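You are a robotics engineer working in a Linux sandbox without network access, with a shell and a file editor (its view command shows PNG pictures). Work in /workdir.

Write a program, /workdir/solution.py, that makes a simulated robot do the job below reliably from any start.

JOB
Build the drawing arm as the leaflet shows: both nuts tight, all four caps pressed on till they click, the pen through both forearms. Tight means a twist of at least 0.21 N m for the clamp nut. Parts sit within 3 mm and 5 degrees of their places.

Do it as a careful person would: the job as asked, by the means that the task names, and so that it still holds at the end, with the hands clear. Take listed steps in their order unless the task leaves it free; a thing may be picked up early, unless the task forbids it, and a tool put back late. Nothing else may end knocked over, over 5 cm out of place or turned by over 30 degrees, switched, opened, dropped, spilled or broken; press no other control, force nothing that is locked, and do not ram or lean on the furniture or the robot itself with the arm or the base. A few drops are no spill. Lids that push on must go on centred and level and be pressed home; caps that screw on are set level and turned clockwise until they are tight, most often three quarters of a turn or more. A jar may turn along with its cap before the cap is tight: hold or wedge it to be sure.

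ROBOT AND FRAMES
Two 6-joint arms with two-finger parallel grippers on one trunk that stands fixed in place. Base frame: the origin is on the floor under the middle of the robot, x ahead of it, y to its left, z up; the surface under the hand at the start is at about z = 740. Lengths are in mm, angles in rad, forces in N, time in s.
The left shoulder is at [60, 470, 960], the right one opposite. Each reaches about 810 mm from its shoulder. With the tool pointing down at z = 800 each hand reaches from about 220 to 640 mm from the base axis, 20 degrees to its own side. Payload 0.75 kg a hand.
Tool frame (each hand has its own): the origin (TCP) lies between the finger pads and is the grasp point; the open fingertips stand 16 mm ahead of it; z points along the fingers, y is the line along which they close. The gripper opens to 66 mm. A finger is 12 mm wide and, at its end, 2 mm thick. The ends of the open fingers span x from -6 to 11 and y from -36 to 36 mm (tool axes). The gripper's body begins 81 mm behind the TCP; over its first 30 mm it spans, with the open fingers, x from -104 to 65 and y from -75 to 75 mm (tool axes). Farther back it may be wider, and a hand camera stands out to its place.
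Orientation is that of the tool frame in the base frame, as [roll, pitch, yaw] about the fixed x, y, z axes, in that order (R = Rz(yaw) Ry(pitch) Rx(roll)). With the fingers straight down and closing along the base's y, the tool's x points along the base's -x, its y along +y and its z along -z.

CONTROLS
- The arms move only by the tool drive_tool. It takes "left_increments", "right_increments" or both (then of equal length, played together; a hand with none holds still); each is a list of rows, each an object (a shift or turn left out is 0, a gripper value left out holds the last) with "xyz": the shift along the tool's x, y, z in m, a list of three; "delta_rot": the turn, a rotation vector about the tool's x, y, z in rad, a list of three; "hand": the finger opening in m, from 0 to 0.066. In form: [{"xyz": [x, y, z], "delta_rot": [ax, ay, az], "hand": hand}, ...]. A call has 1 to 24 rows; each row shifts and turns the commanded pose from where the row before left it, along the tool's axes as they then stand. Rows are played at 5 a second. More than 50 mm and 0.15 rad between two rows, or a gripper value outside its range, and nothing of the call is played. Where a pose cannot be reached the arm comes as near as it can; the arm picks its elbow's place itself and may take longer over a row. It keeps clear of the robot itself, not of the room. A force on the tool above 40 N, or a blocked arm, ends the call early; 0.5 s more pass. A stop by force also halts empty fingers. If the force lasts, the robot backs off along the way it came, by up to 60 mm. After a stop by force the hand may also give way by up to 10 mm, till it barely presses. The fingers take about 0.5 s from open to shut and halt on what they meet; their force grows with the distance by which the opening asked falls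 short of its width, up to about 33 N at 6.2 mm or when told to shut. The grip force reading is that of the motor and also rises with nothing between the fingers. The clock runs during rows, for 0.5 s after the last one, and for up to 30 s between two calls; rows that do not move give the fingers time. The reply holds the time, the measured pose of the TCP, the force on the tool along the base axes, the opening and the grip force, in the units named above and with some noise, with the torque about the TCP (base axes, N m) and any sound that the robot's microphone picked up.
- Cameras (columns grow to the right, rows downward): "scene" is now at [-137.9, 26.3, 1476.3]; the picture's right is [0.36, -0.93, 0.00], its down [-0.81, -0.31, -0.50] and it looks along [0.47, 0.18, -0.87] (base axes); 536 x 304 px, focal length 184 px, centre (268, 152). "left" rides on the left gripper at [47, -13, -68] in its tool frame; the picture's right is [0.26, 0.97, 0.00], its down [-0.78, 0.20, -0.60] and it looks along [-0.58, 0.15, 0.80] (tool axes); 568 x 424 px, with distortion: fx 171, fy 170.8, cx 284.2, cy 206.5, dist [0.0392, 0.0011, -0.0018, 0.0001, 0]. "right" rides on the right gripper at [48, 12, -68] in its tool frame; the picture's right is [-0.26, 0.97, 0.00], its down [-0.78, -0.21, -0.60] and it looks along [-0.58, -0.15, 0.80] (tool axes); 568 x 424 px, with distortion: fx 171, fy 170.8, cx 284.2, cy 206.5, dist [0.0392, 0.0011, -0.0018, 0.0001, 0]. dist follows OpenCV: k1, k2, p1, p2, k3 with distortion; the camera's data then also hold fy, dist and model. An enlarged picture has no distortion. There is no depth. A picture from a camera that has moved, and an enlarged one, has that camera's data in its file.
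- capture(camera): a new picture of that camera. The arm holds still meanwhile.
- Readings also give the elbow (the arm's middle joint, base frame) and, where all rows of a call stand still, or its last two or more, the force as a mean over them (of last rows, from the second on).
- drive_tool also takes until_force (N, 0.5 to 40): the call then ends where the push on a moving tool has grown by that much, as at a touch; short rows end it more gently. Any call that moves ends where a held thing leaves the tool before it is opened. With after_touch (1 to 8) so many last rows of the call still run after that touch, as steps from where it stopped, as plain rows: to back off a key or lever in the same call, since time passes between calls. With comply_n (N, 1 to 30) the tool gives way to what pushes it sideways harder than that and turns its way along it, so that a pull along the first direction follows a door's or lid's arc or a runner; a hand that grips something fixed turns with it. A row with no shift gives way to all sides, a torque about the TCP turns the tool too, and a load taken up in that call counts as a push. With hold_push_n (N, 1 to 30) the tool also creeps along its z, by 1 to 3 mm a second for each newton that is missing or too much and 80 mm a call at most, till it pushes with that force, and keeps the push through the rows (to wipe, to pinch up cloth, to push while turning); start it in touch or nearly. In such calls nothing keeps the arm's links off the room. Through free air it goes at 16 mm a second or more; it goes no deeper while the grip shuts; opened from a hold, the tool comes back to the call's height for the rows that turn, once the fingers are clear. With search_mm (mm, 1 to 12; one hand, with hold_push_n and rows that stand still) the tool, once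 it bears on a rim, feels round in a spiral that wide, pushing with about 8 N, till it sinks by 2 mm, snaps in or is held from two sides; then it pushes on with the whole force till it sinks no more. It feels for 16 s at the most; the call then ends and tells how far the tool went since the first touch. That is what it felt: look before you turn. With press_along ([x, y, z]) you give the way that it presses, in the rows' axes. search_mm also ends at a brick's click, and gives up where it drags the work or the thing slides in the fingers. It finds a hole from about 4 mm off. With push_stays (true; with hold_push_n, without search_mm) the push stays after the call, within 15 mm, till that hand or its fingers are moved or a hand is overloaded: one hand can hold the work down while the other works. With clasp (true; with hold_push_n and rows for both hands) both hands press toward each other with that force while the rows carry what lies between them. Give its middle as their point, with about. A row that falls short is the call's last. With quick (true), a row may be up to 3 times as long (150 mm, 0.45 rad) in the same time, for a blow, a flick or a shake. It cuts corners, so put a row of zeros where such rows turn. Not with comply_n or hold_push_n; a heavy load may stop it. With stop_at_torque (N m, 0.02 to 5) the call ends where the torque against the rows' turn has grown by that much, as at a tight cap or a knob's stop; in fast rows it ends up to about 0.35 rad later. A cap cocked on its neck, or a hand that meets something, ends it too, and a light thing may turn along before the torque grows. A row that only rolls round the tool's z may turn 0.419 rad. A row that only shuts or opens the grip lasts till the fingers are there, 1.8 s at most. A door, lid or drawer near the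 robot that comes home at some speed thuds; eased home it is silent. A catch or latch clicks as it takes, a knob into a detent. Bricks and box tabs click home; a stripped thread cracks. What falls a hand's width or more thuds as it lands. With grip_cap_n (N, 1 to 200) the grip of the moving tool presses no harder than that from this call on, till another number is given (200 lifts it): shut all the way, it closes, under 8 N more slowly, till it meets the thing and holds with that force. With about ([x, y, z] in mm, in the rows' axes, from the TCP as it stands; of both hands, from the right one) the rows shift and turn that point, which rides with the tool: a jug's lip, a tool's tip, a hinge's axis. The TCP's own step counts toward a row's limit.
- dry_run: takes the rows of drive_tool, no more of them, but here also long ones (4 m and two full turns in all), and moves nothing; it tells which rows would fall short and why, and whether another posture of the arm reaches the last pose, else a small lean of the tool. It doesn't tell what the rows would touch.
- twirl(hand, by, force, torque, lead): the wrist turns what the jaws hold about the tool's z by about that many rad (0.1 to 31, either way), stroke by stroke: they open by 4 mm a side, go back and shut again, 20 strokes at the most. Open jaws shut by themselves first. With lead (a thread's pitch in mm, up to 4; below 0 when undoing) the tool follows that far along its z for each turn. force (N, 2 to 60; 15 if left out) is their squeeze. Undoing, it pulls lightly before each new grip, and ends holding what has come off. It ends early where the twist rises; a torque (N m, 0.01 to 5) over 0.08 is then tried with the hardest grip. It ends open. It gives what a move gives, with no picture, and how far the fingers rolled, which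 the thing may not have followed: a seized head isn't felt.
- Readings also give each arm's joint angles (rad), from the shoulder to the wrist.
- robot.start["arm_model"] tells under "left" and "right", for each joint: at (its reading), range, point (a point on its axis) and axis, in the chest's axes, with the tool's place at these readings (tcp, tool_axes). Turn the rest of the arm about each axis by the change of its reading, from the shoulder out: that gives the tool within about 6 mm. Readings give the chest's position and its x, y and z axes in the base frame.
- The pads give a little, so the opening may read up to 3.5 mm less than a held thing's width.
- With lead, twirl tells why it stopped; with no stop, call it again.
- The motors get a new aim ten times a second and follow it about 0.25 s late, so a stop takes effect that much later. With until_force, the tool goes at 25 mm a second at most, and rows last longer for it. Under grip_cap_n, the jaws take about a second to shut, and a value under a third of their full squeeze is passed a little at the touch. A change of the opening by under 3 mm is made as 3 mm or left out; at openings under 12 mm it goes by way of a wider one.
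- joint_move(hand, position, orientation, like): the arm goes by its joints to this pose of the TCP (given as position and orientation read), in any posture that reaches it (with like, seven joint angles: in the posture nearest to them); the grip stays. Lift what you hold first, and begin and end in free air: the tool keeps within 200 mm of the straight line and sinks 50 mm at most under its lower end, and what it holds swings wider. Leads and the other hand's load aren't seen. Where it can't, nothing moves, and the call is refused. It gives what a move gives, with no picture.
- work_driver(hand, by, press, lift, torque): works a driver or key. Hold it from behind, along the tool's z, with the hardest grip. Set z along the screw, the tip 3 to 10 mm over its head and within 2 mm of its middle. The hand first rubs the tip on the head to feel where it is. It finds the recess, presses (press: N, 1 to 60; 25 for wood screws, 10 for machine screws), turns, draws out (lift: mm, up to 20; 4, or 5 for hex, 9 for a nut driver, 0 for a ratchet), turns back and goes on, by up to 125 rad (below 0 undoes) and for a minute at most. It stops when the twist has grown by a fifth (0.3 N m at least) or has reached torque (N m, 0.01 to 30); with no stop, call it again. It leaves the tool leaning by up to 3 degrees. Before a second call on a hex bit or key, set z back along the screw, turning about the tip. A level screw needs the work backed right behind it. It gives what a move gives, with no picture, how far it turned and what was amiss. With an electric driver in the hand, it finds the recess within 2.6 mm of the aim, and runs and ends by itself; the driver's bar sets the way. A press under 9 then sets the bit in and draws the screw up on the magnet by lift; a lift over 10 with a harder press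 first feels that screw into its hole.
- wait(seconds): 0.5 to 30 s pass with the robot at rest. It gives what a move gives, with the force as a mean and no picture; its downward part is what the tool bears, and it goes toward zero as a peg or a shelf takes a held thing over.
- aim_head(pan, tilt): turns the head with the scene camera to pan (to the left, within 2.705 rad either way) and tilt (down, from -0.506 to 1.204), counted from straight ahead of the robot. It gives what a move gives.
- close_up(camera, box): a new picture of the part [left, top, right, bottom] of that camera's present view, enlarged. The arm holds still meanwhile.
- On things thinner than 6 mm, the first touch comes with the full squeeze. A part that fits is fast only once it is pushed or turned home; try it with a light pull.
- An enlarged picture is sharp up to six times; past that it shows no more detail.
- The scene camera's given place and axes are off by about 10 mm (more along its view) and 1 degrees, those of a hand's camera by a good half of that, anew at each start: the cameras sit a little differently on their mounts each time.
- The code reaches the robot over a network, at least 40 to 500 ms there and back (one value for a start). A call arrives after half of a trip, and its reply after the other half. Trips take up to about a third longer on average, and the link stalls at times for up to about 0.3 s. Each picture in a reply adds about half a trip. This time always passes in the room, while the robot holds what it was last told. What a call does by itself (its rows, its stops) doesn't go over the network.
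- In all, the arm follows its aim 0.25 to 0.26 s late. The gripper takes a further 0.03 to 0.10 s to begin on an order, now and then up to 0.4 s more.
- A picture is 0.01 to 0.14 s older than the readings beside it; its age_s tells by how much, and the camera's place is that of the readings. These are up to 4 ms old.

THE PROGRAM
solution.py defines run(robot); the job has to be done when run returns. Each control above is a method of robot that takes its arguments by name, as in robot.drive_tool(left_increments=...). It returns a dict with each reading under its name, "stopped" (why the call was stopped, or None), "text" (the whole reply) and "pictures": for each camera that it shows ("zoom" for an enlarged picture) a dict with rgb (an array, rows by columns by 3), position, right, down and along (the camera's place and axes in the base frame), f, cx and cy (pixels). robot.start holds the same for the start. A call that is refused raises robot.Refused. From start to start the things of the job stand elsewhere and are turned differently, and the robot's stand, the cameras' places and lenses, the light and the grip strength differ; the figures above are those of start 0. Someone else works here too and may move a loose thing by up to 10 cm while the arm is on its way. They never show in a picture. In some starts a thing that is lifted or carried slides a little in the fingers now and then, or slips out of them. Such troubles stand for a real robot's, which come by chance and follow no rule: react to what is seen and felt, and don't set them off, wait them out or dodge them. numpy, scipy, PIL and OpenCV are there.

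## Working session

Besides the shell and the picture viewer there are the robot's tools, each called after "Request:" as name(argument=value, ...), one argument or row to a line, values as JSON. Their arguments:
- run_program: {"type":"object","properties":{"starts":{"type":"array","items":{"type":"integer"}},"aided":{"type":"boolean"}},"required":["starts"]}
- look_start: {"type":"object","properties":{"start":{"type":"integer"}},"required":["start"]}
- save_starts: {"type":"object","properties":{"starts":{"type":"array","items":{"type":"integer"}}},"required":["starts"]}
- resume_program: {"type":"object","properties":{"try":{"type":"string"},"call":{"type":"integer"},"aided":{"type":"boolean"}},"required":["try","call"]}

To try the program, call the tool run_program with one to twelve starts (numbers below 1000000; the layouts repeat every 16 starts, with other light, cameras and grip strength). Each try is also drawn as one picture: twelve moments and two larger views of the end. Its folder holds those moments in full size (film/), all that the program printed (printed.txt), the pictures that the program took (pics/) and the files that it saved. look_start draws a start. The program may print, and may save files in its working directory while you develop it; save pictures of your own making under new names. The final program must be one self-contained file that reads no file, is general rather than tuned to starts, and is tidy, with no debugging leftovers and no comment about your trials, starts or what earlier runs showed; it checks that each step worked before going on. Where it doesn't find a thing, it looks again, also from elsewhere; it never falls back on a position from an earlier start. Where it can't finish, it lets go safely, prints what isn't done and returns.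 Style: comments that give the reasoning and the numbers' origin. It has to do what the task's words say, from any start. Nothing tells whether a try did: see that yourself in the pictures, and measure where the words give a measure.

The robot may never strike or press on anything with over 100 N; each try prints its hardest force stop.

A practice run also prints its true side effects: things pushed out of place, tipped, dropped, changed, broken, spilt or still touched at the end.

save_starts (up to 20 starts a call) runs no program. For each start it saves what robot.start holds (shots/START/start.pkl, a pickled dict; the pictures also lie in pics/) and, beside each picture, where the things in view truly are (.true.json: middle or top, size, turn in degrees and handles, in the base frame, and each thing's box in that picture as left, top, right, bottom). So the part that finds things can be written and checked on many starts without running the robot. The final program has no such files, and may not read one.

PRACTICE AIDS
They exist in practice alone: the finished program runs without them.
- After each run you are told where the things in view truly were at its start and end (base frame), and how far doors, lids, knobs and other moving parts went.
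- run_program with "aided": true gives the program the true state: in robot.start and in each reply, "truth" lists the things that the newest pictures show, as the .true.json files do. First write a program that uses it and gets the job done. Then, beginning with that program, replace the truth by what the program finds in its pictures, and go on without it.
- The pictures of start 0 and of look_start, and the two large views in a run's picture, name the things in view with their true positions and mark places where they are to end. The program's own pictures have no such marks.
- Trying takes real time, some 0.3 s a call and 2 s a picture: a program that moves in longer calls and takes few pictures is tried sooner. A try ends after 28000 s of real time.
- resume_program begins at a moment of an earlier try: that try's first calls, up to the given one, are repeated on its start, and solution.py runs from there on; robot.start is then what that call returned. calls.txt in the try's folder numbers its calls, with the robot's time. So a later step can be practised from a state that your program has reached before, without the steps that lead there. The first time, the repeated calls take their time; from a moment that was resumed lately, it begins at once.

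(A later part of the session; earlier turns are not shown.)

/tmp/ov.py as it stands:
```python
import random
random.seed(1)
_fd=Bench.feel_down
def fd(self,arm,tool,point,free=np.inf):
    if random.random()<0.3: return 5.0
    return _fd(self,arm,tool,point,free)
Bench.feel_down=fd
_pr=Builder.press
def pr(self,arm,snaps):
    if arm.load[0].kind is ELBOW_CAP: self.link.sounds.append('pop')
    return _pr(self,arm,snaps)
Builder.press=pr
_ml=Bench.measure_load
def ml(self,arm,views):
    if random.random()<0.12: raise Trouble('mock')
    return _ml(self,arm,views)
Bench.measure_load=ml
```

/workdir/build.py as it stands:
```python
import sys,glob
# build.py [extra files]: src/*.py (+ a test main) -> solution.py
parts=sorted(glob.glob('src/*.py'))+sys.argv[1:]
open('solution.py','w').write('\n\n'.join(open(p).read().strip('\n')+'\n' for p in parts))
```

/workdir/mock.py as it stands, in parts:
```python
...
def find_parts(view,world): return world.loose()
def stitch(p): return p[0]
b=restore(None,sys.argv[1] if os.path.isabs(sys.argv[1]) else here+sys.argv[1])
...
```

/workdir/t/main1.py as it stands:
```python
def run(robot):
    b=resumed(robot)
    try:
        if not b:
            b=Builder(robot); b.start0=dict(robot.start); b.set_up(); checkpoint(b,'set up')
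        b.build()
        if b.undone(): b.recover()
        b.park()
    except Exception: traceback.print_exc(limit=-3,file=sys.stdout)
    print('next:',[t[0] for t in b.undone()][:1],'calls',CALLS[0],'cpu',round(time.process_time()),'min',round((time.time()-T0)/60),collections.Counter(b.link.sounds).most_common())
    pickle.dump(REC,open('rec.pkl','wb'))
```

```bash
cd /workdir && sed -i 's/^def stitch(p): return p\[0\]/def stitch(p): return p[0]\nBench.survey=lambda s:s.park()/' mock.py && python3 mock.py runs/025_start12/ck_132.pkl "$(cat /tmp/ov.py)" | cut -c1-200 | head -8; grep "let go\|press the\|loose cap" /tmp/mock/log.txt; python3 build.py t/dbg.py t/main1.py
```

```text
334 TROUBLE fit the right nut: mock
540 TROUBLE fit the left shaft cap: mock
next [] 823 48
132 
 left servo | 142 move left True 0.59 lean 25.00 [0.0 0.0 20.0] 36 36 | 155 
 right servo | 166 move right True 0.27 lean 20.00 [0.0 0.0 20.0] 36 36 | 182 
 slate | 193 move left True 0.18 lean 5.00 [0.0 0.0 5.5] 66 66 | 205 
 clamp bar | 218 move right True 0.48 lean 25.00 [0.0 0.0 5.5] 34 34 | 237 
344 let go at -1.50
545 let go at 5.00
734 TASK press the left shaft cap home
746 loose cap at [0.0 0.0 1.0]
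774 TASK press the right shaft cap home
783 loose cap at [0.0 0.0 1.0]
```

Request:
run_program(
  starts=[16,17,18,19,20,21,23,24,25,26,44,29],
)

```text
start 16: the program ran to its end; ended at 1788 s after 703 calls; force stops 0; side effects: da fore0 is still touched; picture: runs/026_start16/film.png
truly, at the start (base frame, mm): drawing slate middle [365.0, 300.0, 761.0], turned -90.0 degrees; servo motor middle [291.0, 183.0, 780.0], turned -28.0 degrees; upper arm middle [485.0, 397.0, 768.0], turned -90.0 degrees; spacer ring middle [342.0, -90.0, 755.0], turned 53.0 degrees; footed forearm middle [565.0, 381.0, 775.0], turned -90.0 degrees; servo motor middle [363.0, -142.0, 780.0], turned -24.0 degrees; upper arm middle [430.0, 397.0, 768.0], turned -90.0 degrees; spacer ring middle [273.0, -289.0, 745.0], turned 17.0 degrees; plain forearm middle [495.0, -204.0, 763.0], turned -90.0 degrees; clamp bar middle [575.0, -190.0, 762.0], turned -90.0 degrees; felt pen middle [574.0, -320.0, 802.0], turned -90.0 degrees; shaft cap middle [450.0, 209.0, 756.0], turned -135.0 degrees; elbow cap middle [271.0, -237.0, 747.0], turned 97.0 degrees; clamp nut middle [555.0, 287.0, 757.0], turned 26.0 degrees; shaft cap middle [382.0, 201.0, 756.0], turned 138.0 degrees; elbow cap middle [244.0, -318.0, 747.0], turned 75.0 degrees
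truly, at the end (base frame, mm): drawing slate middle [332.0, 0.0, 763.0], turned 91.0 degrees; servo motor middle [461.0, 30.0, 790.0], turned -90.0 degrees; upper arm middle [428.0, 53.0, 815.0], turned 135.0 degrees; spacer ring middle [317.0, -153.0, 755.0], turned 93.0 degrees; footed forearm middle [355.0, 452.0, 887.0], turned -123.0 degrees; servo motor middle [461.0, -30.0, 790.0], turned -90.0 degrees; upper arm middle [428.0, -53.0, 815.0], turned -135.0 degrees; spacer ring middle [406.0, -77.0, 809.0], turned -68.0 degrees; plain forearm middle [495.0, -204.0, 763.0], turned -90.0 degrees; clamp bar middle [474.0, 1.0, 800.0], turned -90.0 degrees; felt pen middle [574.0, -321.0, 802.0], turned -90.0 degrees; shaft cap middle [451.0, 30.0, 819.0], turned 117.0 degrees; elbow cap middle [271.0, -237.0, 747.0], turned 97.0 degrees; clamp nut middle [474.0, 57.0, 810.0], turned -128.0 degrees; shaft cap middle [451.0, -30.0, 819.0], turned 158.0 degrees; elbow cap middle [244.0, -318.0, 747.0], turned 75.0 degrees
483 TROUBLE fit the right upper arm: the upper arm has turned in the hand
673 TROUBLE fit the footed forearm: the footed forearm has turned in the hand
679 TROUBLE the left arm was stopped: stopped in row 6 (left hand): the arm was blocked (forearm on something outside); the commanded pose is now the measured one
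683 TROUBLE fit the footed forearm: the left arm was stopped: it fell short
685 TROUBLE the left arm was stopped: it fell short
688 TROUBLE fit the footed forearm: the left arm was stopped: it fell short
690 TROUBLE the left arm was stopped: it fell short
692 TROUBLE fit the footed forearm: the left arm was stopped: it fell short
694 TROUBLE the left arm was stopped: it fell short
696 TROUBLE fit the footed forearm: the left arm was stopped: it fell short
699 TROUBLE the left arm was stopped: stopped in row 19 (left hand): the arm was blocked (forearm on something outside); the commanded pose is now the measured one
Traceback (most recent call last):
  File "solution.py", line 2340, in _recorded
    _play(self,aims,opening,wait,**o); r=self.link.reply
    ~~~~~^^^^^^^^^^^^^^^^^^^^^^^^^^^^
  File "solution.py", line 805, in play
    self.send(rows, last, **options)
    ~~~~~~~~~^^^^^^^^^^^^^^^^^^^^^^^
  File "solution.py", line 813, in send
    raise Trouble(f'the {self.side} arm was stopped: {reply["stopped"] or "it fell short"}')
<run_path>.Trouble: the left arm was stopped: it fell short
next: ['fit the footed forearm'] calls 703 cpu 204 min 34 [('snap', 2)]

start 17: the program ran to its end; ended at 2146 s after 964 calls; force stops 0; side effects: none; picture: runs/026_start17/film.png
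truly, at the start (base frame, mm): drawing slate middle [365.0, 250.0, 761.0], turned -90.0 degrees; servo motor middle [481.0, 260.0, 780.0], turned 44.0 degrees; upper arm middle [485.0, 347.0, 768.0], turned -90.0 degrees; spacer ring middle [463.0, -135.0, 755.0], turned -165.0 degrees; footed forearm middle [565.0, 331.0, 775.0], turned -90.0 degrees; servo motor middle [351.0, -185.0, 780.0], turned -80.0 degrees; upper arm middle [430.0, 347.0, 768.0], turned -90.0 degrees; spacer ring middle [420.0, -300.0, 755.0], turned -90.0 degrees; plain forearm middle [495.0, -254.0, 763.0], turned -90.0 degrees; clamp bar middle [575.0, -240.0, 762.0], turned -90.0 degrees; felt pen middle [574.0, -370.0, 802.0], turned -90.0 degrees; shaft cap middle [359.0, 142.0, 756.0], turned -111.0 degrees; elbow cap middle [258.0, -306.0, 746.0], turned -11.0 degrees; clamp nut middle [621.0, 270.0, 757.0], turned -85.0 degrees; shaft cap middle [304.0, 77.0, 756.0], turned 149.0 degrees; elbow cap middle [355.0, -350.0, 756.0], turned -90.0 degrees
truly, at the end (base frame, mm): drawing slate middle [327.0, -4.0, 763.0], turned 89.0 degrees; servo motor middle [456.0, 25.0, 790.0], turned -90.0 degrees; upper arm middle [422.0, -58.0, 815.0], turned -136.0 degrees; spacer ring middle [400.0, 72.0, 819.0], turned 169.0 degrees; footed forearm middle [375.0, 25.0, 786.0], turned -121.0 degrees; servo motor middle [456.0, -35.0, 790.0], turned -91.0 degrees; upper arm middle [423.0, 48.0, 815.0], turned 135.0 degrees; spacer ring middle [399.0, -80.0, 809.0], turned -15.0 degrees; plain forearm middle [379.0, -31.0, 818.0], turned 112.0 degrees; clamp bar middle [469.0, -5.0, 800.0], turned -91.0 degrees; felt pen middle [575.0, -370.0, 802.0], turned -90.0 degrees; shaft cap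 middle [446.0, -35.0, 819.0], turned -25.0 degrees; elbow cap middle [323.0, -127.0, 756.0], turned -18.0 degrees; clamp nut middle [471.0, 52.0, 810.0], turned 138.0 degrees; shaft cap middle [446.0, 25.0, 820.0], turned -162.0 degrees; elbow cap middle [355.0, -350.0, 756.0], turned -90.0 degrees
665 TROUBLE press the left shaft cap home: the left shaft cap does not click
771 TROUBLE fit the plain forearm: the plain forearm is not in its place
826 TROUBLE fit the left elbow cap: the elbow cap has turned in the hand
899 TROUBLE fit the left elbow cap: the elbow cap has turned in the hand
945 TROUBLE press the left shaft cap home: the left shaft cap does not click
Traceback (most recent call last):
  File "solution.py", line 805, in play
    self.send(rows, last, **options)
    ~~~~~~~~~^^^^^^^^^^^^^^^^^^^^^^^
  File "solution.py", line 809, in send
    reply = self.link.call('drive_tool', **{self.side + '_increments': rows[first:first + 24]}, **options)
  File "solution.py", line 2286, in _counted
    if OWN[0]>LIMIT[0] or time.time()-T0>60*LIMIT[1]: raise SystemError('guard: out of calls or time')
                                                      ^^^^^^^^^^^^^^^^^^^^^^^^^^^^^^^^^^^^^^^^^^^^^^^^
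SystemError: guard: out of calls or time
next: ['fit the left shaft cap'] calls 965 cpu 190 min 45 [('snap', 5), ('pop', 3)]

start 18: the program ran to its end; ended at 1473 s after 592 calls; force stops 0; side effects: none; picture: runs/026_start18/film.png
truly, at the start (base frame, mm): drawing slate middle [365.0, 250.0, 761.0], turned -90.0 degrees; servo motor middle [313.0, 34.0, 780.0], turned 159.0 degrees; upper arm middle [485.0, 348.0, 768.0], turned -90.0 degrees; spacer ring middle [308.0, -133.0, 755.0], turned 150.0 degrees; footed forearm middle [565.0, 332.0, 775.0], turned -90.0 degrees; servo motor middle [439.0, -199.0, 780.0], turned 87.0 degrees; upper arm middle [430.0, 348.0, 768.0], turned -90.0 degrees; plain forearm middle [495.0, -253.0, 763.0], turned -90.0 degrees; clamp bar middle [575.0, -240.0, 762.0], turned -90.0 degrees; felt pen middle [574.0, -370.0, 802.0], turned -90.0 degrees; shaft cap middle [361.0, 168.0, 756.0], turned 156.0 degrees; elbow cap middle [355.0, -300.0, 756.0], turned -90.0 degrees; clamp nut middle [671.0, 304.0, 747.0], turned -83.0 degrees; shaft cap middle [480.0, 183.0, 756.0], turned -20.0 degrees; elbow cap middle [314.0, -451.0, 746.0], turned -10.0 degrees; clamp nut middle [456.0, -468.0, 747.0], turned 140.0 degrees
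truly, at the end (base frame, mm): drawing slate middle [328.0, 3.0, 763.0], turned 92.0 degrees; servo motor middle [455.0, 38.0, 790.0], turned -88.0 degrees; upper arm middle [485.0, 348.0, 768.0], turned -90.0 degrees; spacer ring middle [308.0, -133.0, 755.0], turned 150.0 degrees; footed forearm middle [565.0, 332.0, 775.0], turned -90.0 degrees; servo motor middle [458.0, -23.0, 790.0], turned -88.0 degrees; upper arm middle [430.0, 348.0, 768.0], turned -90.0 degrees; spacer ring middle [521.0, -466.0, 745.0], turned 100.0 degrees; plain forearm middle [495.0, -253.0, 763.0], turned -90.0 degrees; clamp bar middle [470.0, 7.0, 801.0], turned -88.0 degrees; felt pen middle [574.0, -370.0, 802.0], turned -90.0 degrees; shaft cap middle [361.0, 168.0, 756.0], turned 156.0 degrees; elbow cap middle [355.0, -300.0, 756.0], turned -90.0 degrees; clamp nut middle [671.0, 304.0, 747.0], turned -83.0 degrees; shaft cap middle [480.0, 183.0, 756.0], turned -20.0 degrees; elbow cap middle [314.0, -451.0, 746.0], turned -10.0 degrees
361 TROUBLE fit the right nut: no nut is to be seen
415 TROUBLE fit the right nut: no nut is to be seen
470 TROUBLE fit the right nut: no nut is to be seen
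524 TROUBLE fit the right nut: no nut is to be seen
578 TROUBLE fit the right nut: no nut is to be seen
next: ['fit the right nut'] calls 592 cpu 314 min 29 []

start 19: the program ran to its end; ended at 2084 s after 906 calls; force stops 0; side effects: none; picture: runs/026_start19/film.png
truly, at the start (base frame, mm): drawing slate middle [415.0, 150.0, 761.0], turned -90.0 degrees; servo motor middle [553.0, 158.0, 780.0], turned -152.0 degrees; upper arm middle [535.0, 247.0, 768.0], turned -90.0 degrees; spacer ring middle [317.0, -227.0, 745.0], turned -12.0 degrees; footed forearm middle [615.0, 231.0, 775.0], turned -90.0 degrees; servo motor middle [419.0, -283.0, 780.0], turned -115.0 degrees; upper arm middle [480.0, 247.0, 768.0], turned -90.0 degrees; spacer ring middle [470.0, -400.0, 755.0], turned -90.0 degrees; plain forearm middle [545.0, -354.0, 763.0], turned -90.0 degrees; clamp bar middle [625.0, -340.0, 762.0], turned -90.0 degrees; felt pen middle [624.0, -470.0, 802.0], turned -90.0 degrees; shaft cap middle [363.0, 178.0, 756.0], turned 0.0 degrees; elbow cap middle [447.0, -559.0, 746.0], turned 5.0 degrees; clamp nut middle [612.0, 60.0, 757.0], turned -173.0 degrees; shaft cap middle [483.0, 33.0, 756.0], turned 125.0 degrees; elbow cap middle [322.0, -452.0, 747.0], turned -89.0 degrees
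truly, at the end (base frame, mm): drawing slate middle [319.0, -16.0, 763.0], turned -86.0 degrees; servo motor middle [445.0, 22.0, 790.0], turned -86.0 degrees; upper arm middle [378.0, 30.0, 781.0], turned 44.0 degrees; spacer ring middle [393.0, 58.0, 769.0], turned -135.0 degrees; footed forearm middle [377.0, -2.0, 773.0], turned -138.0 degrees; servo motor middle [449.0, -38.0, 790.0], turned -86.0 degrees; upper arm middle [417.0, -63.0, 815.0], turned -131.0 degrees; spacer ring middle [396.0, -88.0, 809.0], turned -180.0 degrees; plain forearm middle [361.0, -47.0, 813.0], turned 130.0 degrees; clamp bar middle [460.0, -6.0, 800.0], turned -87.0 degrees; felt pen middle [624.0, -471.0, 802.0], turned -90.0 degrees; shaft cap middle [439.0, -39.0, 820.0], turned -94.0 degrees; clamp nut middle [457.0, 50.0, 810.0], turned 98.0 degrees; shaft cap middle [418.0, -16.0, 769.0], turned 38.0 degrees; elbow cap middle [368.0, -212.0, 756.0], turned -64.0 degrees; clamp nut middle [464.0, -64.0, 811.0], turned 119.0 degrees
881 TROUBLE fit the left elbow cap: the left elbow cap does not go on
Traceback (most recent call last):
  File "solution.py", line 805, in play
    self.send(rows, last, **options)
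    ~~~~~~~~~^^^^^^^^^^^^^^^^^^^^^^^
  File "solution.py", line 809, in send
    reply = self.link.call('drive_tool', **{self.side + '_increments': rows[first:first + 24]}, **options)
  File "solution.py", line 2286, in _counted
    if OWN[0]>LIMIT[0] or time.time()-T0>60*LIMIT[1]: raise SystemError('guard: out of calls or time')
                                                      ^^^^^^^^^^^^^^^^^^^^^^^^^^^^^^^^^^^^^^^^^^^^^^^^
SystemError: guard: out of calls or time
next: ['fit the left shaft cap'] calls 907 cpu 255 min 45 [('snap', 2), ('pop', 2)]

start 20: the program ran to its end; ended at 2150 s after 868 calls; force stops 0; side effects: da board is still touched; da ring0 is still touched; picture: runs/026_start20/film.png
truly, at the start (base frame, mm): drawing slate middle [415.0, 200.0, 761.0], turned -90.0 degrees; servo motor middle [488.0, 89.0, 780.0], turned -90.0 degrees; upper arm middle [535.0, 298.0, 768.0], turned -90.0 degrees; spacer ring middle [505.0, -199.0, 755.0], turned -91.0 degrees; footed forearm middle [615.0, 282.0, 775.0], turned -90.0 degrees; servo motor middle [284.0, -221.0, 750.0], turned -167.0 degrees; upper arm middle [480.0, 298.0, 768.0], turned -90.0 degrees; spacer ring middle [470.0, -350.0, 755.0], turned -90.0 degrees; plain forearm middle [545.0, -303.0, 763.0], turned -90.0 degrees; clamp bar middle [625.0, -290.0, 762.0], turned -90.0 degrees; felt pen middle [624.0, -420.0, 802.0], turned -90.0 degrees; shaft cap middle [519.0, 209.0, 756.0], turned -172.0 degrees; elbow cap middle [309.0, -350.0, 746.0], turned 136.0 degrees; clamp nut middle [562.0, 112.0, 757.0], turned -42.0 degrees; shaft cap middle [382.0, 84.0, 756.0], turned 67.0 degrees; elbow cap middle [457.0, -530.0, 746.0], turned 100.0 degrees
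truly, at the end (base frame, mm): drawing slate middle [334.0, 14.0, 763.0], turned -91.0 degrees; servo motor middle [463.0, 42.0, 790.0], turned -92.0 degrees; upper arm middle [428.0, -40.0, 815.0], turned -136.0 degrees; spacer ring middle [506.0, -196.0, 755.0], turned -95.0 degrees; footed forearm middle [372.0, 52.0, 790.0], turned -134.0 degrees; servo motor middle [462.0, -18.0, 790.0], turned -91.0 degrees; upper arm middle [431.0, 67.0, 815.0], turned 132.0 degrees; spacer ring middle [405.0, -63.0, 809.0], turned -124.0 degrees; plain forearm middle [545.0, -303.0, 763.0], turned -90.0 degrees; clamp bar middle [477.0, 13.0, 800.0], turned -91.0 degrees; shaft cap middle [452.0, -18.0, 819.0], turned 157.0 degrees; elbow cap middle [309.0, -350.0, 746.0], turned 136.0 degrees; clamp nut middle [477.0, 69.0, 811.0], turned -86.0 degrees; shaft cap middle [453.0, 42.0, 819.0], turned 99.0 degrees; elbow cap middle [457.0, -530.0, 746.0], turned 100.0 degrees; clamp nut middle [475.0, -45.0, 810.0], turned -128.0 degrees
204 TROUBLE fit the right servo: the servo has turned in the hand
277 TROUBLE fit the slate: the left arm was stopped: stopped in row 4 (left hand): the held thing left the tool; the commanded pose is now the measured one
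668 TROUBLE fit the right upper arm: the left arm was stopped: stopped in row 4 (left hand): the held thing left the tool; the commanded pose is now the measured one
Traceback (most recent call last):
  File "solution.py", line 805, in play
    self.send(rows, last, **options)
    ~~~~~~~~~^^^^^^^^^^^^^^^^^^^^^^^
  File "solution.py", line 809, in send
    reply = self.link.call('drive_tool', **{self.side + '_increments': rows[first:first + 24]}, **options)
  File "solution.py", line 2286, in _counted
    if OWN[0]>LIMIT[0] or time.time()-T0>60*LIMIT[1]: raise SystemError('guard: out of calls or time')
                                                      ^^^^^^^^^^^^^^^^^^^^^^^^^^^^^^^^^^^^^^^^^^^^^^^^
SystemError: guard: out of calls or time
next: ['fit the left ring'] calls 869 cpu 273 min 45 [('snap', 2)]

start 21: the program ran to its end; ended at 2131 s after 897 calls; force stops 0; side effects: none; picture: runs/026_start21/film.png
truly, at the start (base frame, mm): drawing slate middle [365.0, 200.0, 761.0], turned -90.0 degrees; servo motor middle [435.0, 134.0, 780.0], turned 94.0 degrees; upper arm middle [485.0, 297.0, 768.0], turned -90.0 degrees; spacer ring middle [268.0, -17.0, 748.0], turned 100.0 degrees; footed forearm middle [565.0, 281.0, 775.0], turned -90.0 degrees; servo motor middle [424.0, -219.0, 780.0], turned 158.0 degrees; upper arm middle [430.0, 297.0, 768.0], turned -90.0 degrees; spacer ring middle [623.0, -505.0, 745.0], turned -49.0 degrees; plain forearm middle [495.0, -304.0, 763.0], turned -90.0 degrees; clamp bar middle [575.0, -290.0, 762.0], turned -90.0 degrees; felt pen middle [574.0, -420.0, 802.0], turned -90.0 degrees; shaft cap middle [339.0, 87.0, 756.0], turned -58.0 degrees; elbow cap middle [529.0, -505.0,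 746.0], turned 148.0 degrees; clamp nut middle [582.0, 189.0, 757.0], turned -174.0 degrees; shaft cap middle [457.0, 224.0, 756.0], turned -134.0 degrees; elbow cap middle [403.0, -534.0, 746.0], turned 145.0 degrees
truly, at the end (base frame, mm): drawing slate middle [319.0, -4.0, 763.0], turned 87.0 degrees; servo motor middle [450.0, 20.0, 790.0], turned -92.0 degrees; upper arm middle [413.0, -61.0, 815.0], turned -137.0 degrees; spacer ring middle [672.0, 91.0, 745.0], turned -87.0 degrees; footed forearm middle [412.0, 131.0, 776.0], turned 176.0 degrees; servo motor middle [447.0, -39.0, 790.0], turned -93.0 degrees; upper arm middle [436.0, 135.0, 760.0], turned -25.0 degrees; spacer ring middle [389.0, -83.0, 810.0], turned -41.0 degrees; plain forearm middle [360.0, -38.0, 815.0], turned 123.0 degrees; clamp bar middle [461.0, -9.0, 800.0], turned -93.0 degrees; felt pen middle [575.0, -420.0, 802.0], turned -90.0 degrees; shaft cap middle [437.0, -39.0, 819.0], turned 31.0 degrees; clamp nut middle [465.0, 47.0, 810.0], turned 80.0 degrees; shaft cap middle [366.0, 45.0, 769.0], turned -30.0 degrees; elbow cap middle [403.0, -534.0, 746.0], turned 145.0 degrees; clamp nut middle [459.0, -67.0, 811.0], turned 3.0 degrees
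859 TROUBLE fit the left elbow cap: the elbow cap has slipped
862 TROUBLE press the left shaft cap home: the right arm was stopped: stopped in row 6 (right hand): the held thing left the tool; the commanded pose is now the measured one
882 TROUBLE press the left shaft cap home: the shaft cap is not where it was
Traceback (most recent call last):
  File "solution.py", line 805, in play
    self.send(rows, last, **options)
    ~~~~~~~~~^^^^^^^^^^^^^^^^^^^^^^^
  File "solution.py", line 809, in send
    reply = self.link.call('drive_tool', **{self.side + '_increments': rows[first:first + 24]}, **options)
  File "solution.py", line 2286, in _counted
    if OWN[0]>LIMIT[0] or time.time()-T0>60*LIMIT[1]: raise SystemError('guard: out of calls or time')
                                                      ^^^^^^^^^^^^^^^^^^^^^^^^^^^^^^^^^^^^^^^^^^^^^^^^
SystemError: guard: out of calls or time
next: ['fit the left shaft cap'] calls 898 cpu 283 min 45 [('snap', 2), ('pop', 1), ('thud', 1)]

start 23: the program ran to its end; ended at 2164 s after 976 calls; force stops 0; side effects: none; picture: runs/026_start23/film.png
truly, at the start (base frame, mm): drawing slate middle [415.0, 250.0, 761.0], turned -90.0 degrees; servo motor middle [456.0, 150.0, 780.0], turned -118.0 degrees; upper arm middle [535.0, 347.0, 768.0], turned -90.0 degrees; spacer ring middle [514.0, -156.0, 755.0], turned -3.0 degrees; footed forearm middle [615.0, 331.0, 775.0], turned -90.0 degrees; servo motor middle [345.0, -142.0, 780.0], turned 44.0 degrees; upper arm middle [480.0, 347.0, 768.0], turned -90.0 degrees; plain forearm middle [545.0, -254.0, 763.0], turned -90.0 degrees; clamp bar middle [625.0, -240.0, 762.0], turned -90.0 degrees; felt pen middle [624.0, -370.0, 802.0], turned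 -90.0 degrees; shaft cap middle [358.0, 135.0, 756.0], turned -33.0 degrees; elbow cap middle [475.0, -493.0, 746.0], turned 84.0 degrees; clamp nut middle [634.0, 134.0, 757.0], turned -134.0 degrees; shaft cap middle [377.0, -31.0, 756.0], turned -65.0 degrees; elbow cap middle [359.0, -454.0, 746.0], turned -44.0 degrees; clamp nut middle [545.0, -370.0, 757.0], turned -90.0 degrees
truly, at the end (base frame, mm): drawing slate middle [318.0, 2.0, 763.0], turned -91.0 degrees; servo motor middle [447.0, 30.0, 790.0], turned -90.0 degrees; upper arm middle [412.0, -54.0, 821.0], turned -135.0 degrees; footed forearm middle [355.0, 37.0, 790.0], turned -134.0 degrees; servo motor middle [446.0, -30.0, 790.0], turned -90.0 degrees; upper arm middle [414.0, 54.0, 815.0], turned 135.0 degrees; spacer ring middle [389.0, -77.0, 813.0], turned -81.0 degrees; plain forearm middle [353.0, -37.0, 823.0], turned 131.0 degrees; clamp bar middle [462.0, 1.0, 800.0], turned -91.0 degrees; shaft cap middle [437.0, 30.0, 819.0], turned -55.0 degrees; elbow cap middle [374.0, -127.0, 756.0], turned -26.0 degrees; clamp nut middle [462.0, 57.0, 811.0], turned -161.0 degrees; shaft cap middle [372.0, -174.0, 756.0], turned -124.0 degrees; plotter base middle [394.0, 1.0, 784.0], turned -91.0 degrees; plotter lesson board middle [515.0, 0.0, 771.0], turned -90.0 degrees
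651 TROUBLE press the left shaft cap home: the left shaft cap does not click
886 TROUBLE fit the right elbow cap: the elbow cap has turned in the hand
913 TROUBLE press the right shaft cap home: the right shaft cap does not click
Traceback (most recent call last):
  File "solution.py", line 805, in play
    self.send(rows, last, **options)
    ~~~~~~~~~^^^^^^^^^^^^^^^^^^^^^^^
  File "solution.py", line 809, in send
    reply = self.link.call('drive_tool', **{self.side + '_increments': rows[first:first + 24]}, **options)
  File "solution.py", line 2286, in _counted
    if OWN[0]>LIMIT[0] or time.time()-T0>60*LIMIT[1]: raise SystemError('guard: out of calls or time')
                                                      ^^^^^^^^^^^^^^^^^^^^^^^^^^^^^^^^^^^^^^^^^^^^^^^^
SystemError: guard: out of calls or time
next: ['fit the right shaft cap'] calls 977 cpu 319 min 45 [('snap', 5), ('pop', 3)]

start 24: the program ran to its end; ended at 2067 s after 962 calls; force stops 0; side effects: none; picture: runs/026_start24/film.png
truly, at the start (base frame, mm): drawing slate middle [365.0, 150.0, 761.0], turned -90.0 degrees; servo motor middle [295.0, 57.0, 780.0], turned -8.0 degrees; upper arm middle [485.0, 247.0, 768.0], turned -90.0 degrees; spacer ring middle [453.0, -335.0, 755.0], turned 115.0 degrees; footed forearm middle [565.0, 231.0, 775.0], turned -90.0 degrees; servo motor middle [419.0, -273.0, 780.0], turned 16.0 degrees; upper arm middle [430.0, 247.0, 768.0], turned -90.0 degrees; spacer ring middle [420.0, -400.0, 755.0], turned -90.0 degrees; plain forearm middle [495.0, -354.0, 763.0], turned -90.0 degrees; clamp bar middle [575.0, -340.0, 762.0], turned -90.0 degrees; felt pen middle [574.0, -470.0, 802.0], turned -90.0 degrees; shaft cap middle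 [503.0, 98.0, 756.0], turned 26.0 degrees; elbow cap middle [355.0, -400.0, 756.0], turned -90.0 degrees; clamp nut middle [577.0, 136.0, 757.0], turned 89.0 degrees; shaft cap middle [485.0, 159.0, 756.0], turned 5.0 degrees; elbow cap middle [409.0, -556.0, 746.0], turned -25.0 degrees
truly, at the end (base frame, mm): drawing slate middle [324.0, -22.0, 763.0], turned 90.0 degrees; servo motor middle [453.0, 8.0, 790.0], turned -89.0 degrees; upper arm middle [419.0, -75.0, 815.0], turned -135.0 degrees; spacer ring middle [396.0, 54.0, 819.0], turned 58.0 degrees; footed forearm middle [359.0, 14.0, 790.0], turned -135.0 degrees; servo motor middle [453.0, -52.0, 790.0], turned -90.0 degrees; upper arm middle [419.0, 31.0, 815.0], turned 136.0 degrees; spacer ring middle [396.0, -98.0, 809.0], turned -25.0 degrees; plain forearm middle [361.0, -59.0, 821.0], turned 132.0 degrees; clamp bar middle [467.0, -22.0, 800.0], turned 90.0 degrees; felt pen middle [574.0, -472.0, 802.0], turned -90.0 degrees; shaft cap middle [443.0, -52.0, 820.0], turned -41.0 degrees; elbow cap middle [318.0, -161.0, 756.0], turned -69.0 degrees; clamp nut middle [467.0, 35.0, 811.0], turned 86.0 degrees; shaft cap middle [443.0, 8.0, 820.0], turned 10.0 degrees; elbow cap middle [409.0, -556.0, 746.0], turned -25.0 degrees
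910 TROUBLE fit the left elbow cap: the left elbow cap does not go on
944 TROUBLE press the left shaft cap home: the left shaft cap does not click
Traceback (most recent call last):
  File "solution.py", line 1634, in travel
    arm.sync(arm.chain.inverse(arm.aim))
    ~~~~~~~~^^^^^^^^^^^^^^^^^^^^^^^^^^^^
  File "solution.py", line 953, in sync
    self.link.call('joint_move', hand=self.side, position=aim[:3, 3].tolist(),
    ~~~~~~~~~~~~~~^^^^^^^^^^^^^^^^^^^^^^^^^^^^^^^^^^^^^^^^^^^^^^^^^^^^^^^^^^^^
  File "solution.py", line 2286, in _counted
    if OWN[0]>LIMIT[0] or time.time()-T0>60*LIMIT[1]: raise SystemError('guard: out of calls or time')
                                                      ^^^^^^^^^^^^^^^^^^^^^^^^^^^^^^^^^^^^^^^^^^^^^^^^
SystemError: guard: out of calls or time
next: ['fit the left shaft cap'] calls 963 cpu 248 min 45 [('snap', 2), ('pop', 2)]

start 25: the program ran to its end; ended at 2086 s after 932 calls; force stops 0; side effects: none; picture: runs/026_start25/film.png
truly, at the start (base frame, mm): drawing slate middle [365.0, 300.0, 761.0], turned -90.0 degrees; servo motor middle [264.0, 106.0, 775.0], turned 129.0 degrees; upper arm middle [485.0, 397.0, 768.0], turned -90.0 degrees; spacer ring middle [447.0, -223.0, 755.0], turned -128.0 degrees; footed forearm middle [565.0, 381.0, 775.0], turned -90.0 degrees; servo motor middle [299.0, -192.0, 780.0], turned 139.0 degrees; upper arm middle [430.0, 397.0, 768.0], turned -90.0 degrees; spacer ring middle [510.0, -409.0, 745.0], turned -164.0 degrees; plain forearm middle [495.0, -204.0, 763.0], turned -90.0 degrees; clamp bar middle [575.0, -190.0, 762.0], turned -90.0 degrees; felt pen middle [574.0, -320.0, 802.0], turned -90.0 degrees; shaft cap middle [417.0, 177.0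, 756.0], turned 34.0 degrees; elbow cap middle [259.0, -298.0, 746.0], turned 32.0 degrees; clamp nut middle [520.0, 186.0, 757.0], turned 28.0 degrees; shaft cap middle [297.0, 266.0, 756.0], turned 108.0 degrees; elbow cap middle [353.0, -408.0, 746.0], turned 143.0 degrees
truly, at the end (base frame, mm): drawing slate middle [325.0, 5.0, 763.0], turned 90.0 degrees; servo motor middle [454.0, -23.0, 790.0], turned -90.0 degrees; upper arm middle [420.0, 59.0, 815.0], turned 136.0 degrees; spacer ring middle [397.0, 82.0, 820.0], turned -145.0 degrees; footed forearm middle [362.0, 40.0, 791.0], turned -132.0 degrees; servo motor middle [454.0, 37.0, 790.0], turned -89.0 degrees; upper arm middle [421.0, -47.0, 815.0], turned -134.0 degrees; spacer ring middle [399.0, -70.0, 809.0], turned -115.0 degrees; plain forearm middle [363.0, -31.0, 821.0], turned 132.0 degrees; clamp bar middle [469.0, 7.0, 800.0], turned -90.0 degrees; shaft cap middle [444.0, -23.0, 819.0], turned -82.0 degrees; elbow cap middle [324.0, -132.0, 756.0], turned -23.0 degrees; clamp nut middle [468.0, 64.0, 811.0], turned 7.0 degrees; shaft cap middle [444.0, 36.0, 819.0], turned 134.0 degrees; elbow cap middle [353.0, -408.0, 746.0], turned 143.0 degrees; clamp nut middle [468.0, -50.0, 810.0], turned 154.0 degrees
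114 TROUBLE fit the left servo: the servo has turned in the hand
582 TROUBLE fit the right upper arm: the upper arm has turned in the hand
827 TROUBLE fit the left elbow cap: the fingers missed the elbow cap
870 TROUBLE fit the left elbow cap: the elbow cap has turned in the hand
899 TROUBLE press the left shaft cap home: the left shaft cap does not click
Traceback (most recent call last):
  File "solution.py", line 2108, in check
    views = [arm.look(at(part.pose, part.shape.corners), margin) for margin in (45, 15)]
             ~~~~~~~~^^^^^^^^^^^^^^^^^^^^^^^^^^^^^^^^^^^^^^^^^^^
  File "solution.py", line 961, in look
    view = View(self.link.call('close_up', camera=self.side, box=box)['pictures']['zoom'], self.gain)
                ~~~~~~~~~~~~~~^^^^^^^^^^^^^^^^^^^^^^^^^^^^^^^^^^^^^^^
  File "solution.py", line 2286, in _counted
    if OWN[0]>LIMIT[0] or time.time()-T0>60*LIMIT[1]: raise SystemError('guard: out of calls or time')
                                                      ^^^^^^^^^^^^^^^^^^^^^^^^^^^^^^^^^^^^^^^^^^^^^^^^
SystemError: guard: out of calls or time
next: ['fit the left shaft cap'] calls 933 cpu 272 min 45 [('snap', 3), ('pop', 1)]

start 26: the program ran to its end; ended at 2184 s after 958 calls; force stops 1, the hardest at 40 N; side effects: da ring0 is still touched; da tip1 is still touched; picture: runs/026_start26/film.png
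truly, at the start (base frame, mm): drawing slate middle [415.0, 250.0, 761.0], turned -90.0 degrees; servo motor middle [500.0, 145.0, 780.0], turned 49.0 degrees; upper arm middle [535.0, 348.0, 768.0], turned -90.0 degrees; spacer ring middle [451.0, -151.0, 755.0], turned 162.0 degrees; footed forearm middle [615.0, 332.0, 775.0], turned -90.0 degrees; servo motor middle [362.0, -238.0, 780.0], turned 117.0 degrees; upper arm middle [480.0, 348.0, 768.0], turned -90.0 degrees; spacer ring middle [470.0, -300.0, 755.0], turned -90.0 degrees; plain forearm middle [545.0, -253.0, 763.0], turned -90.0 degrees; clamp bar middle [625.0, -240.0, 762.0], turned -90.0 degrees; felt pen middle [624.0, -370.0, 802.0], turned -90.0 degrees; shaft cap middle [323.0, -33.0, 746.0], turned -16.0 degrees; elbow cap middle [320.0, -393.0, 746.0], turned 166.0 degrees; clamp nut middle [659.0, 205.0, 757.0], turned 92.0 degrees; shaft cap middle [323.0, 205.0, 746.0], turned -164.0 degrees; elbow cap middle [405.0, -350.0, 756.0], turned -90.0 degrees
truly, at the end (base frame, mm): drawing slate middle [326.0, -1.0, 763.0], turned -88.0 degrees; servo motor middle [453.0, 34.0, 790.0], turned -87.0 degrees; upper arm middle [417.0, 56.0, 812.0], turned 138.0 degrees; spacer ring middle [392.0, 78.0, 812.0], turned 105.0 degrees; footed forearm middle [374.0, 27.0, 784.0], turned -115.0 degrees; servo motor middle [455.0, -26.0, 790.0], turned -88.0 degrees; upper arm middle [422.0, -50.0, 815.0], turned -133.0 degrees; spacer ring middle [400.0, -74.0, 809.0], turned 9.0 degrees; clamp bar middle [467.0, 5.0, 800.0], turned -88.0 degrees; felt pen middle [624.0, -371.0, 802.0], turned -90.0 degrees; shaft cap middle [445.0, -27.0, 819.0], turned 125.0 degrees; elbow cap middle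 [320.0, -393.0, 746.0], turned 166.0 degrees; clamp nut middle [466.0, 61.0, 810.0], turned -35.0 degrees; shaft cap middle [443.0, 33.0, 821.0], turned -57.0 degrees; elbow cap middle [390.0, 78.0, 825.0], turned 99.0 degrees; clamp nut middle [470.0, -53.0, 811.0], turned 159.0 degrees
190 TROUBLE fit the slate: the slate is not in its place
829 TROUBLE fit the left elbow cap: the right arm was stopped: stopped in row 4 (right hand): the force on the tool passed its limit at 40 N (the readings are from after the stop); the commanded pose is now the measured one
958 TROUBLE fit the left elbow cap: the left elbow cap does not go on
Traceback (most recent call last):
  File "solution.py", line 805, in play
    self.send(rows, last, **options)
    ~~~~~~~~~^^^^^^^^^^^^^^^^^^^^^^^
  File "solution.py", line 809, in send
    reply = self.link.call('drive_tool', **{self.side + '_increments': rows[first:first + 24]}, **options)
  File "solution.py", line 2286, in _counted
    if OWN[0]>LIMIT[0] or time.time()-T0>60*LIMIT[1]: raise SystemError('guard: out of calls or time')
                                                      ^^^^^^^^^^^^^^^^^^^^^^^^^^^^^^^^^^^^^^^^^^^^^^^^
SystemError: guard: out of calls or time
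next: ['press the left shaft cap home'] calls 959 cpu 139 min 45 [('snap', 3), ('pop', 2)]

start 44: the program ran to its end; ended at 2076 s after 927 calls; force stops 0; side effects: none; picture: runs/026_start44/film.png
truly, at the start (base frame, mm): drawing slate middle [315.0, 150.0, 761.0], turned -90.0 degrees; servo motor middle [408.0, 54.0, 780.0], turned -128.0 degrees; upper arm middle [435.0, 247.0, 768.0], turned -90.0 degrees; spacer ring middle [265.0, -250.0, 755.0], turned 60.0 degrees; footed forearm middle [515.0, 231.0, 775.0], turned -90.0 degrees; servo motor middle [282.0, -295.0, 780.0], turned 66.0 degrees; upper arm middle [380.0, 247.0, 768.0], turned -90.0 degrees; spacer ring middle [370.0, -400.0, 755.0], turned -90.0 degrees; plain forearm middle [445.0, -354.0, 763.0], turned -90.0 degrees; clamp bar middle [525.0, -340.0, 762.0], turned -90.0 degrees; felt pen middle [524.0, -470.0, 802.0], turned -90.0 degrees; shaft cap middle [312.0, 37.0, 756.0], turned 130.0 degrees; elbow cap middle [305.0, -400.0, 756.0], turned -90.0 degrees; clamp nut middle [497.0, 64.0, 757.0], turned -64.0 degrees; elbow cap middle [374.0, -558.0, 746.0], turned 37.0 degrees; clamp nut middle [445.0, -470.0, 757.0], turned -90.0 degrees
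truly, at the end (base frame, mm): drawing slate middle [319.0, -18.0, 763.0], turned 92.0 degrees; servo motor middle [446.0, 16.0, 790.0], turned -88.0 degrees; upper arm middle [416.0, -68.0, 815.0], turned -132.0 degrees; footed forearm middle [354.0, 21.0, 791.0], turned -131.0 degrees; servo motor middle [448.0, -44.0, 790.0], turned -88.0 degrees; upper arm middle [413.0, 39.0, 815.0], turned 135.0 degrees; spacer ring middle [394.0, -92.0, 809.0], turned -21.0 degrees; plain forearm middle [356.0, -54.0, 821.0], turned 135.0 degrees; clamp bar middle [460.0, -13.0, 800.0], turned 92.0 degrees; felt pen middle [320.0, -18.0, 818.0], turned 97.0 degrees; shaft cap middle [436.0, 16.0, 819.0], turned 123.0 degrees; clamp nut middle [459.0, 44.0, 810.0], turned -29.0 degrees; shaft cap middle [438.0, -44.0, 819.0], turned -16.0 degrees; elbow cap middle [394.0, -93.0, 831.0], turned 99.0 degrees; clamp nut middle [462.0, -70.0, 811.0], turned -157.0 degrees
109 TROUBLE bring the base within reach: the left arm was stopped: stopped in row 18 (left hand): the held thing left the tool; the commanded pose is now the measured one
next: [] calls 927 cpu 249 min 43 [('snap', 6), ('pop', 2)]

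start 29: the program ran to its end; ended at 1112 s after 388 calls; force stops 0; side effects: none; picture: runs/026_start29/film.png
truly, at the start (base frame, mm): drawing slate middle [465.0, 100.0, 761.0], turned -90.0 degrees; servo motor middle [460.0, -3.0, 780.0], turned -20.0 degrees; upper arm middle [585.0, 197.0, 768.0], turned -90.0 degrees; spacer ring middle [475.0, -322.0, 755.0], turned 110.0 degrees; footed forearm middle [665.0, 181.0, 775.0], turned -90.0 degrees; servo motor middle [394.0, -236.0, 780.0], turned -172.0 degrees; upper arm middle [530.0, 197.0, 768.0], turned -90.0 degrees; spacer ring middle [520.0, -450.0, 755.0], turned -90.0 degrees; plain forearm middle [595.0, -404.0, 763.0], turned -90.0 degrees; clamp bar middle [675.0, -390.0, 762.0], turned -90.0 degrees; felt pen middle [674.0, -520.0, 802.0], turned -90.0 degrees; shaft cap middle [545.0, 14.0, 756.0], turned 113.0 degrees; elbow cap middle [455.0, -450.0, 756.0], turned -90.0 degrees; clamp nut middle [655.0, 48.0, 757.0], turned -178.0 degrees; shaft cap middle [406.0, -26.0, 756.0], turned -48.0 degrees; elbow cap middle [357.0, -454.0, 746.0], turned 72.0 degrees
truly, at the end (base frame, mm): drawing slate middle [377.0, -67.0, 763.0], turned -90.0 degrees; servo motor middle [504.0, -37.0, 790.0], turned -90.0 degrees; upper arm middle [585.0, 198.0, 768.0], turned -90.0 degrees; spacer ring middle [475.0, -322.0, 755.0], turned 110.0 degrees; footed forearm middle [665.0, 182.0, 775.0], turned -90.0 degrees; servo motor middle [505.0, -97.0, 790.0], turned -90.0 degrees; upper arm middle [530.0, 197.0, 768.0], turned -90.0 degrees; spacer ring middle [520.0, -450.0, 755.0], turned -90.0 degrees; plain forearm middle [595.0, -404.0, 763.0], turned -90.0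 degrees; clamp bar middle [519.0, -68.0, 800.0], turned -91.0 degrees; felt pen middle [674.0, -521.0, 802.0], turned -90.0 degrees; shaft cap middle [417.0, 178.0, 756.0], turned 45.0 degrees; elbow cap middle [455.0, -450.0, 756.0], turned -90.0 degrees; clamp nut middle [655.0, 48.0, 757.0], turned -178.0 degrees; shaft cap middle [462.0, 194.0, 756.0], turned -116.0 degrees; elbow cap middle [357.0, -454.0, 746.0], turned 72.0 degrees
303 TROUBLE fit the left nut: no way was found to take the nut
321 TROUBLE fit the left nut: no way was found to take the nut
340 TROUBLE fit the left nut: no way was found to take the nut
360 TROUBLE fit the left nut: no way was found to take the nut
378 TROUBLE fit the left nut: no way was found to take the nut
next: ['fit the left nut'] calls 388 cpu 385 min 24 []
```

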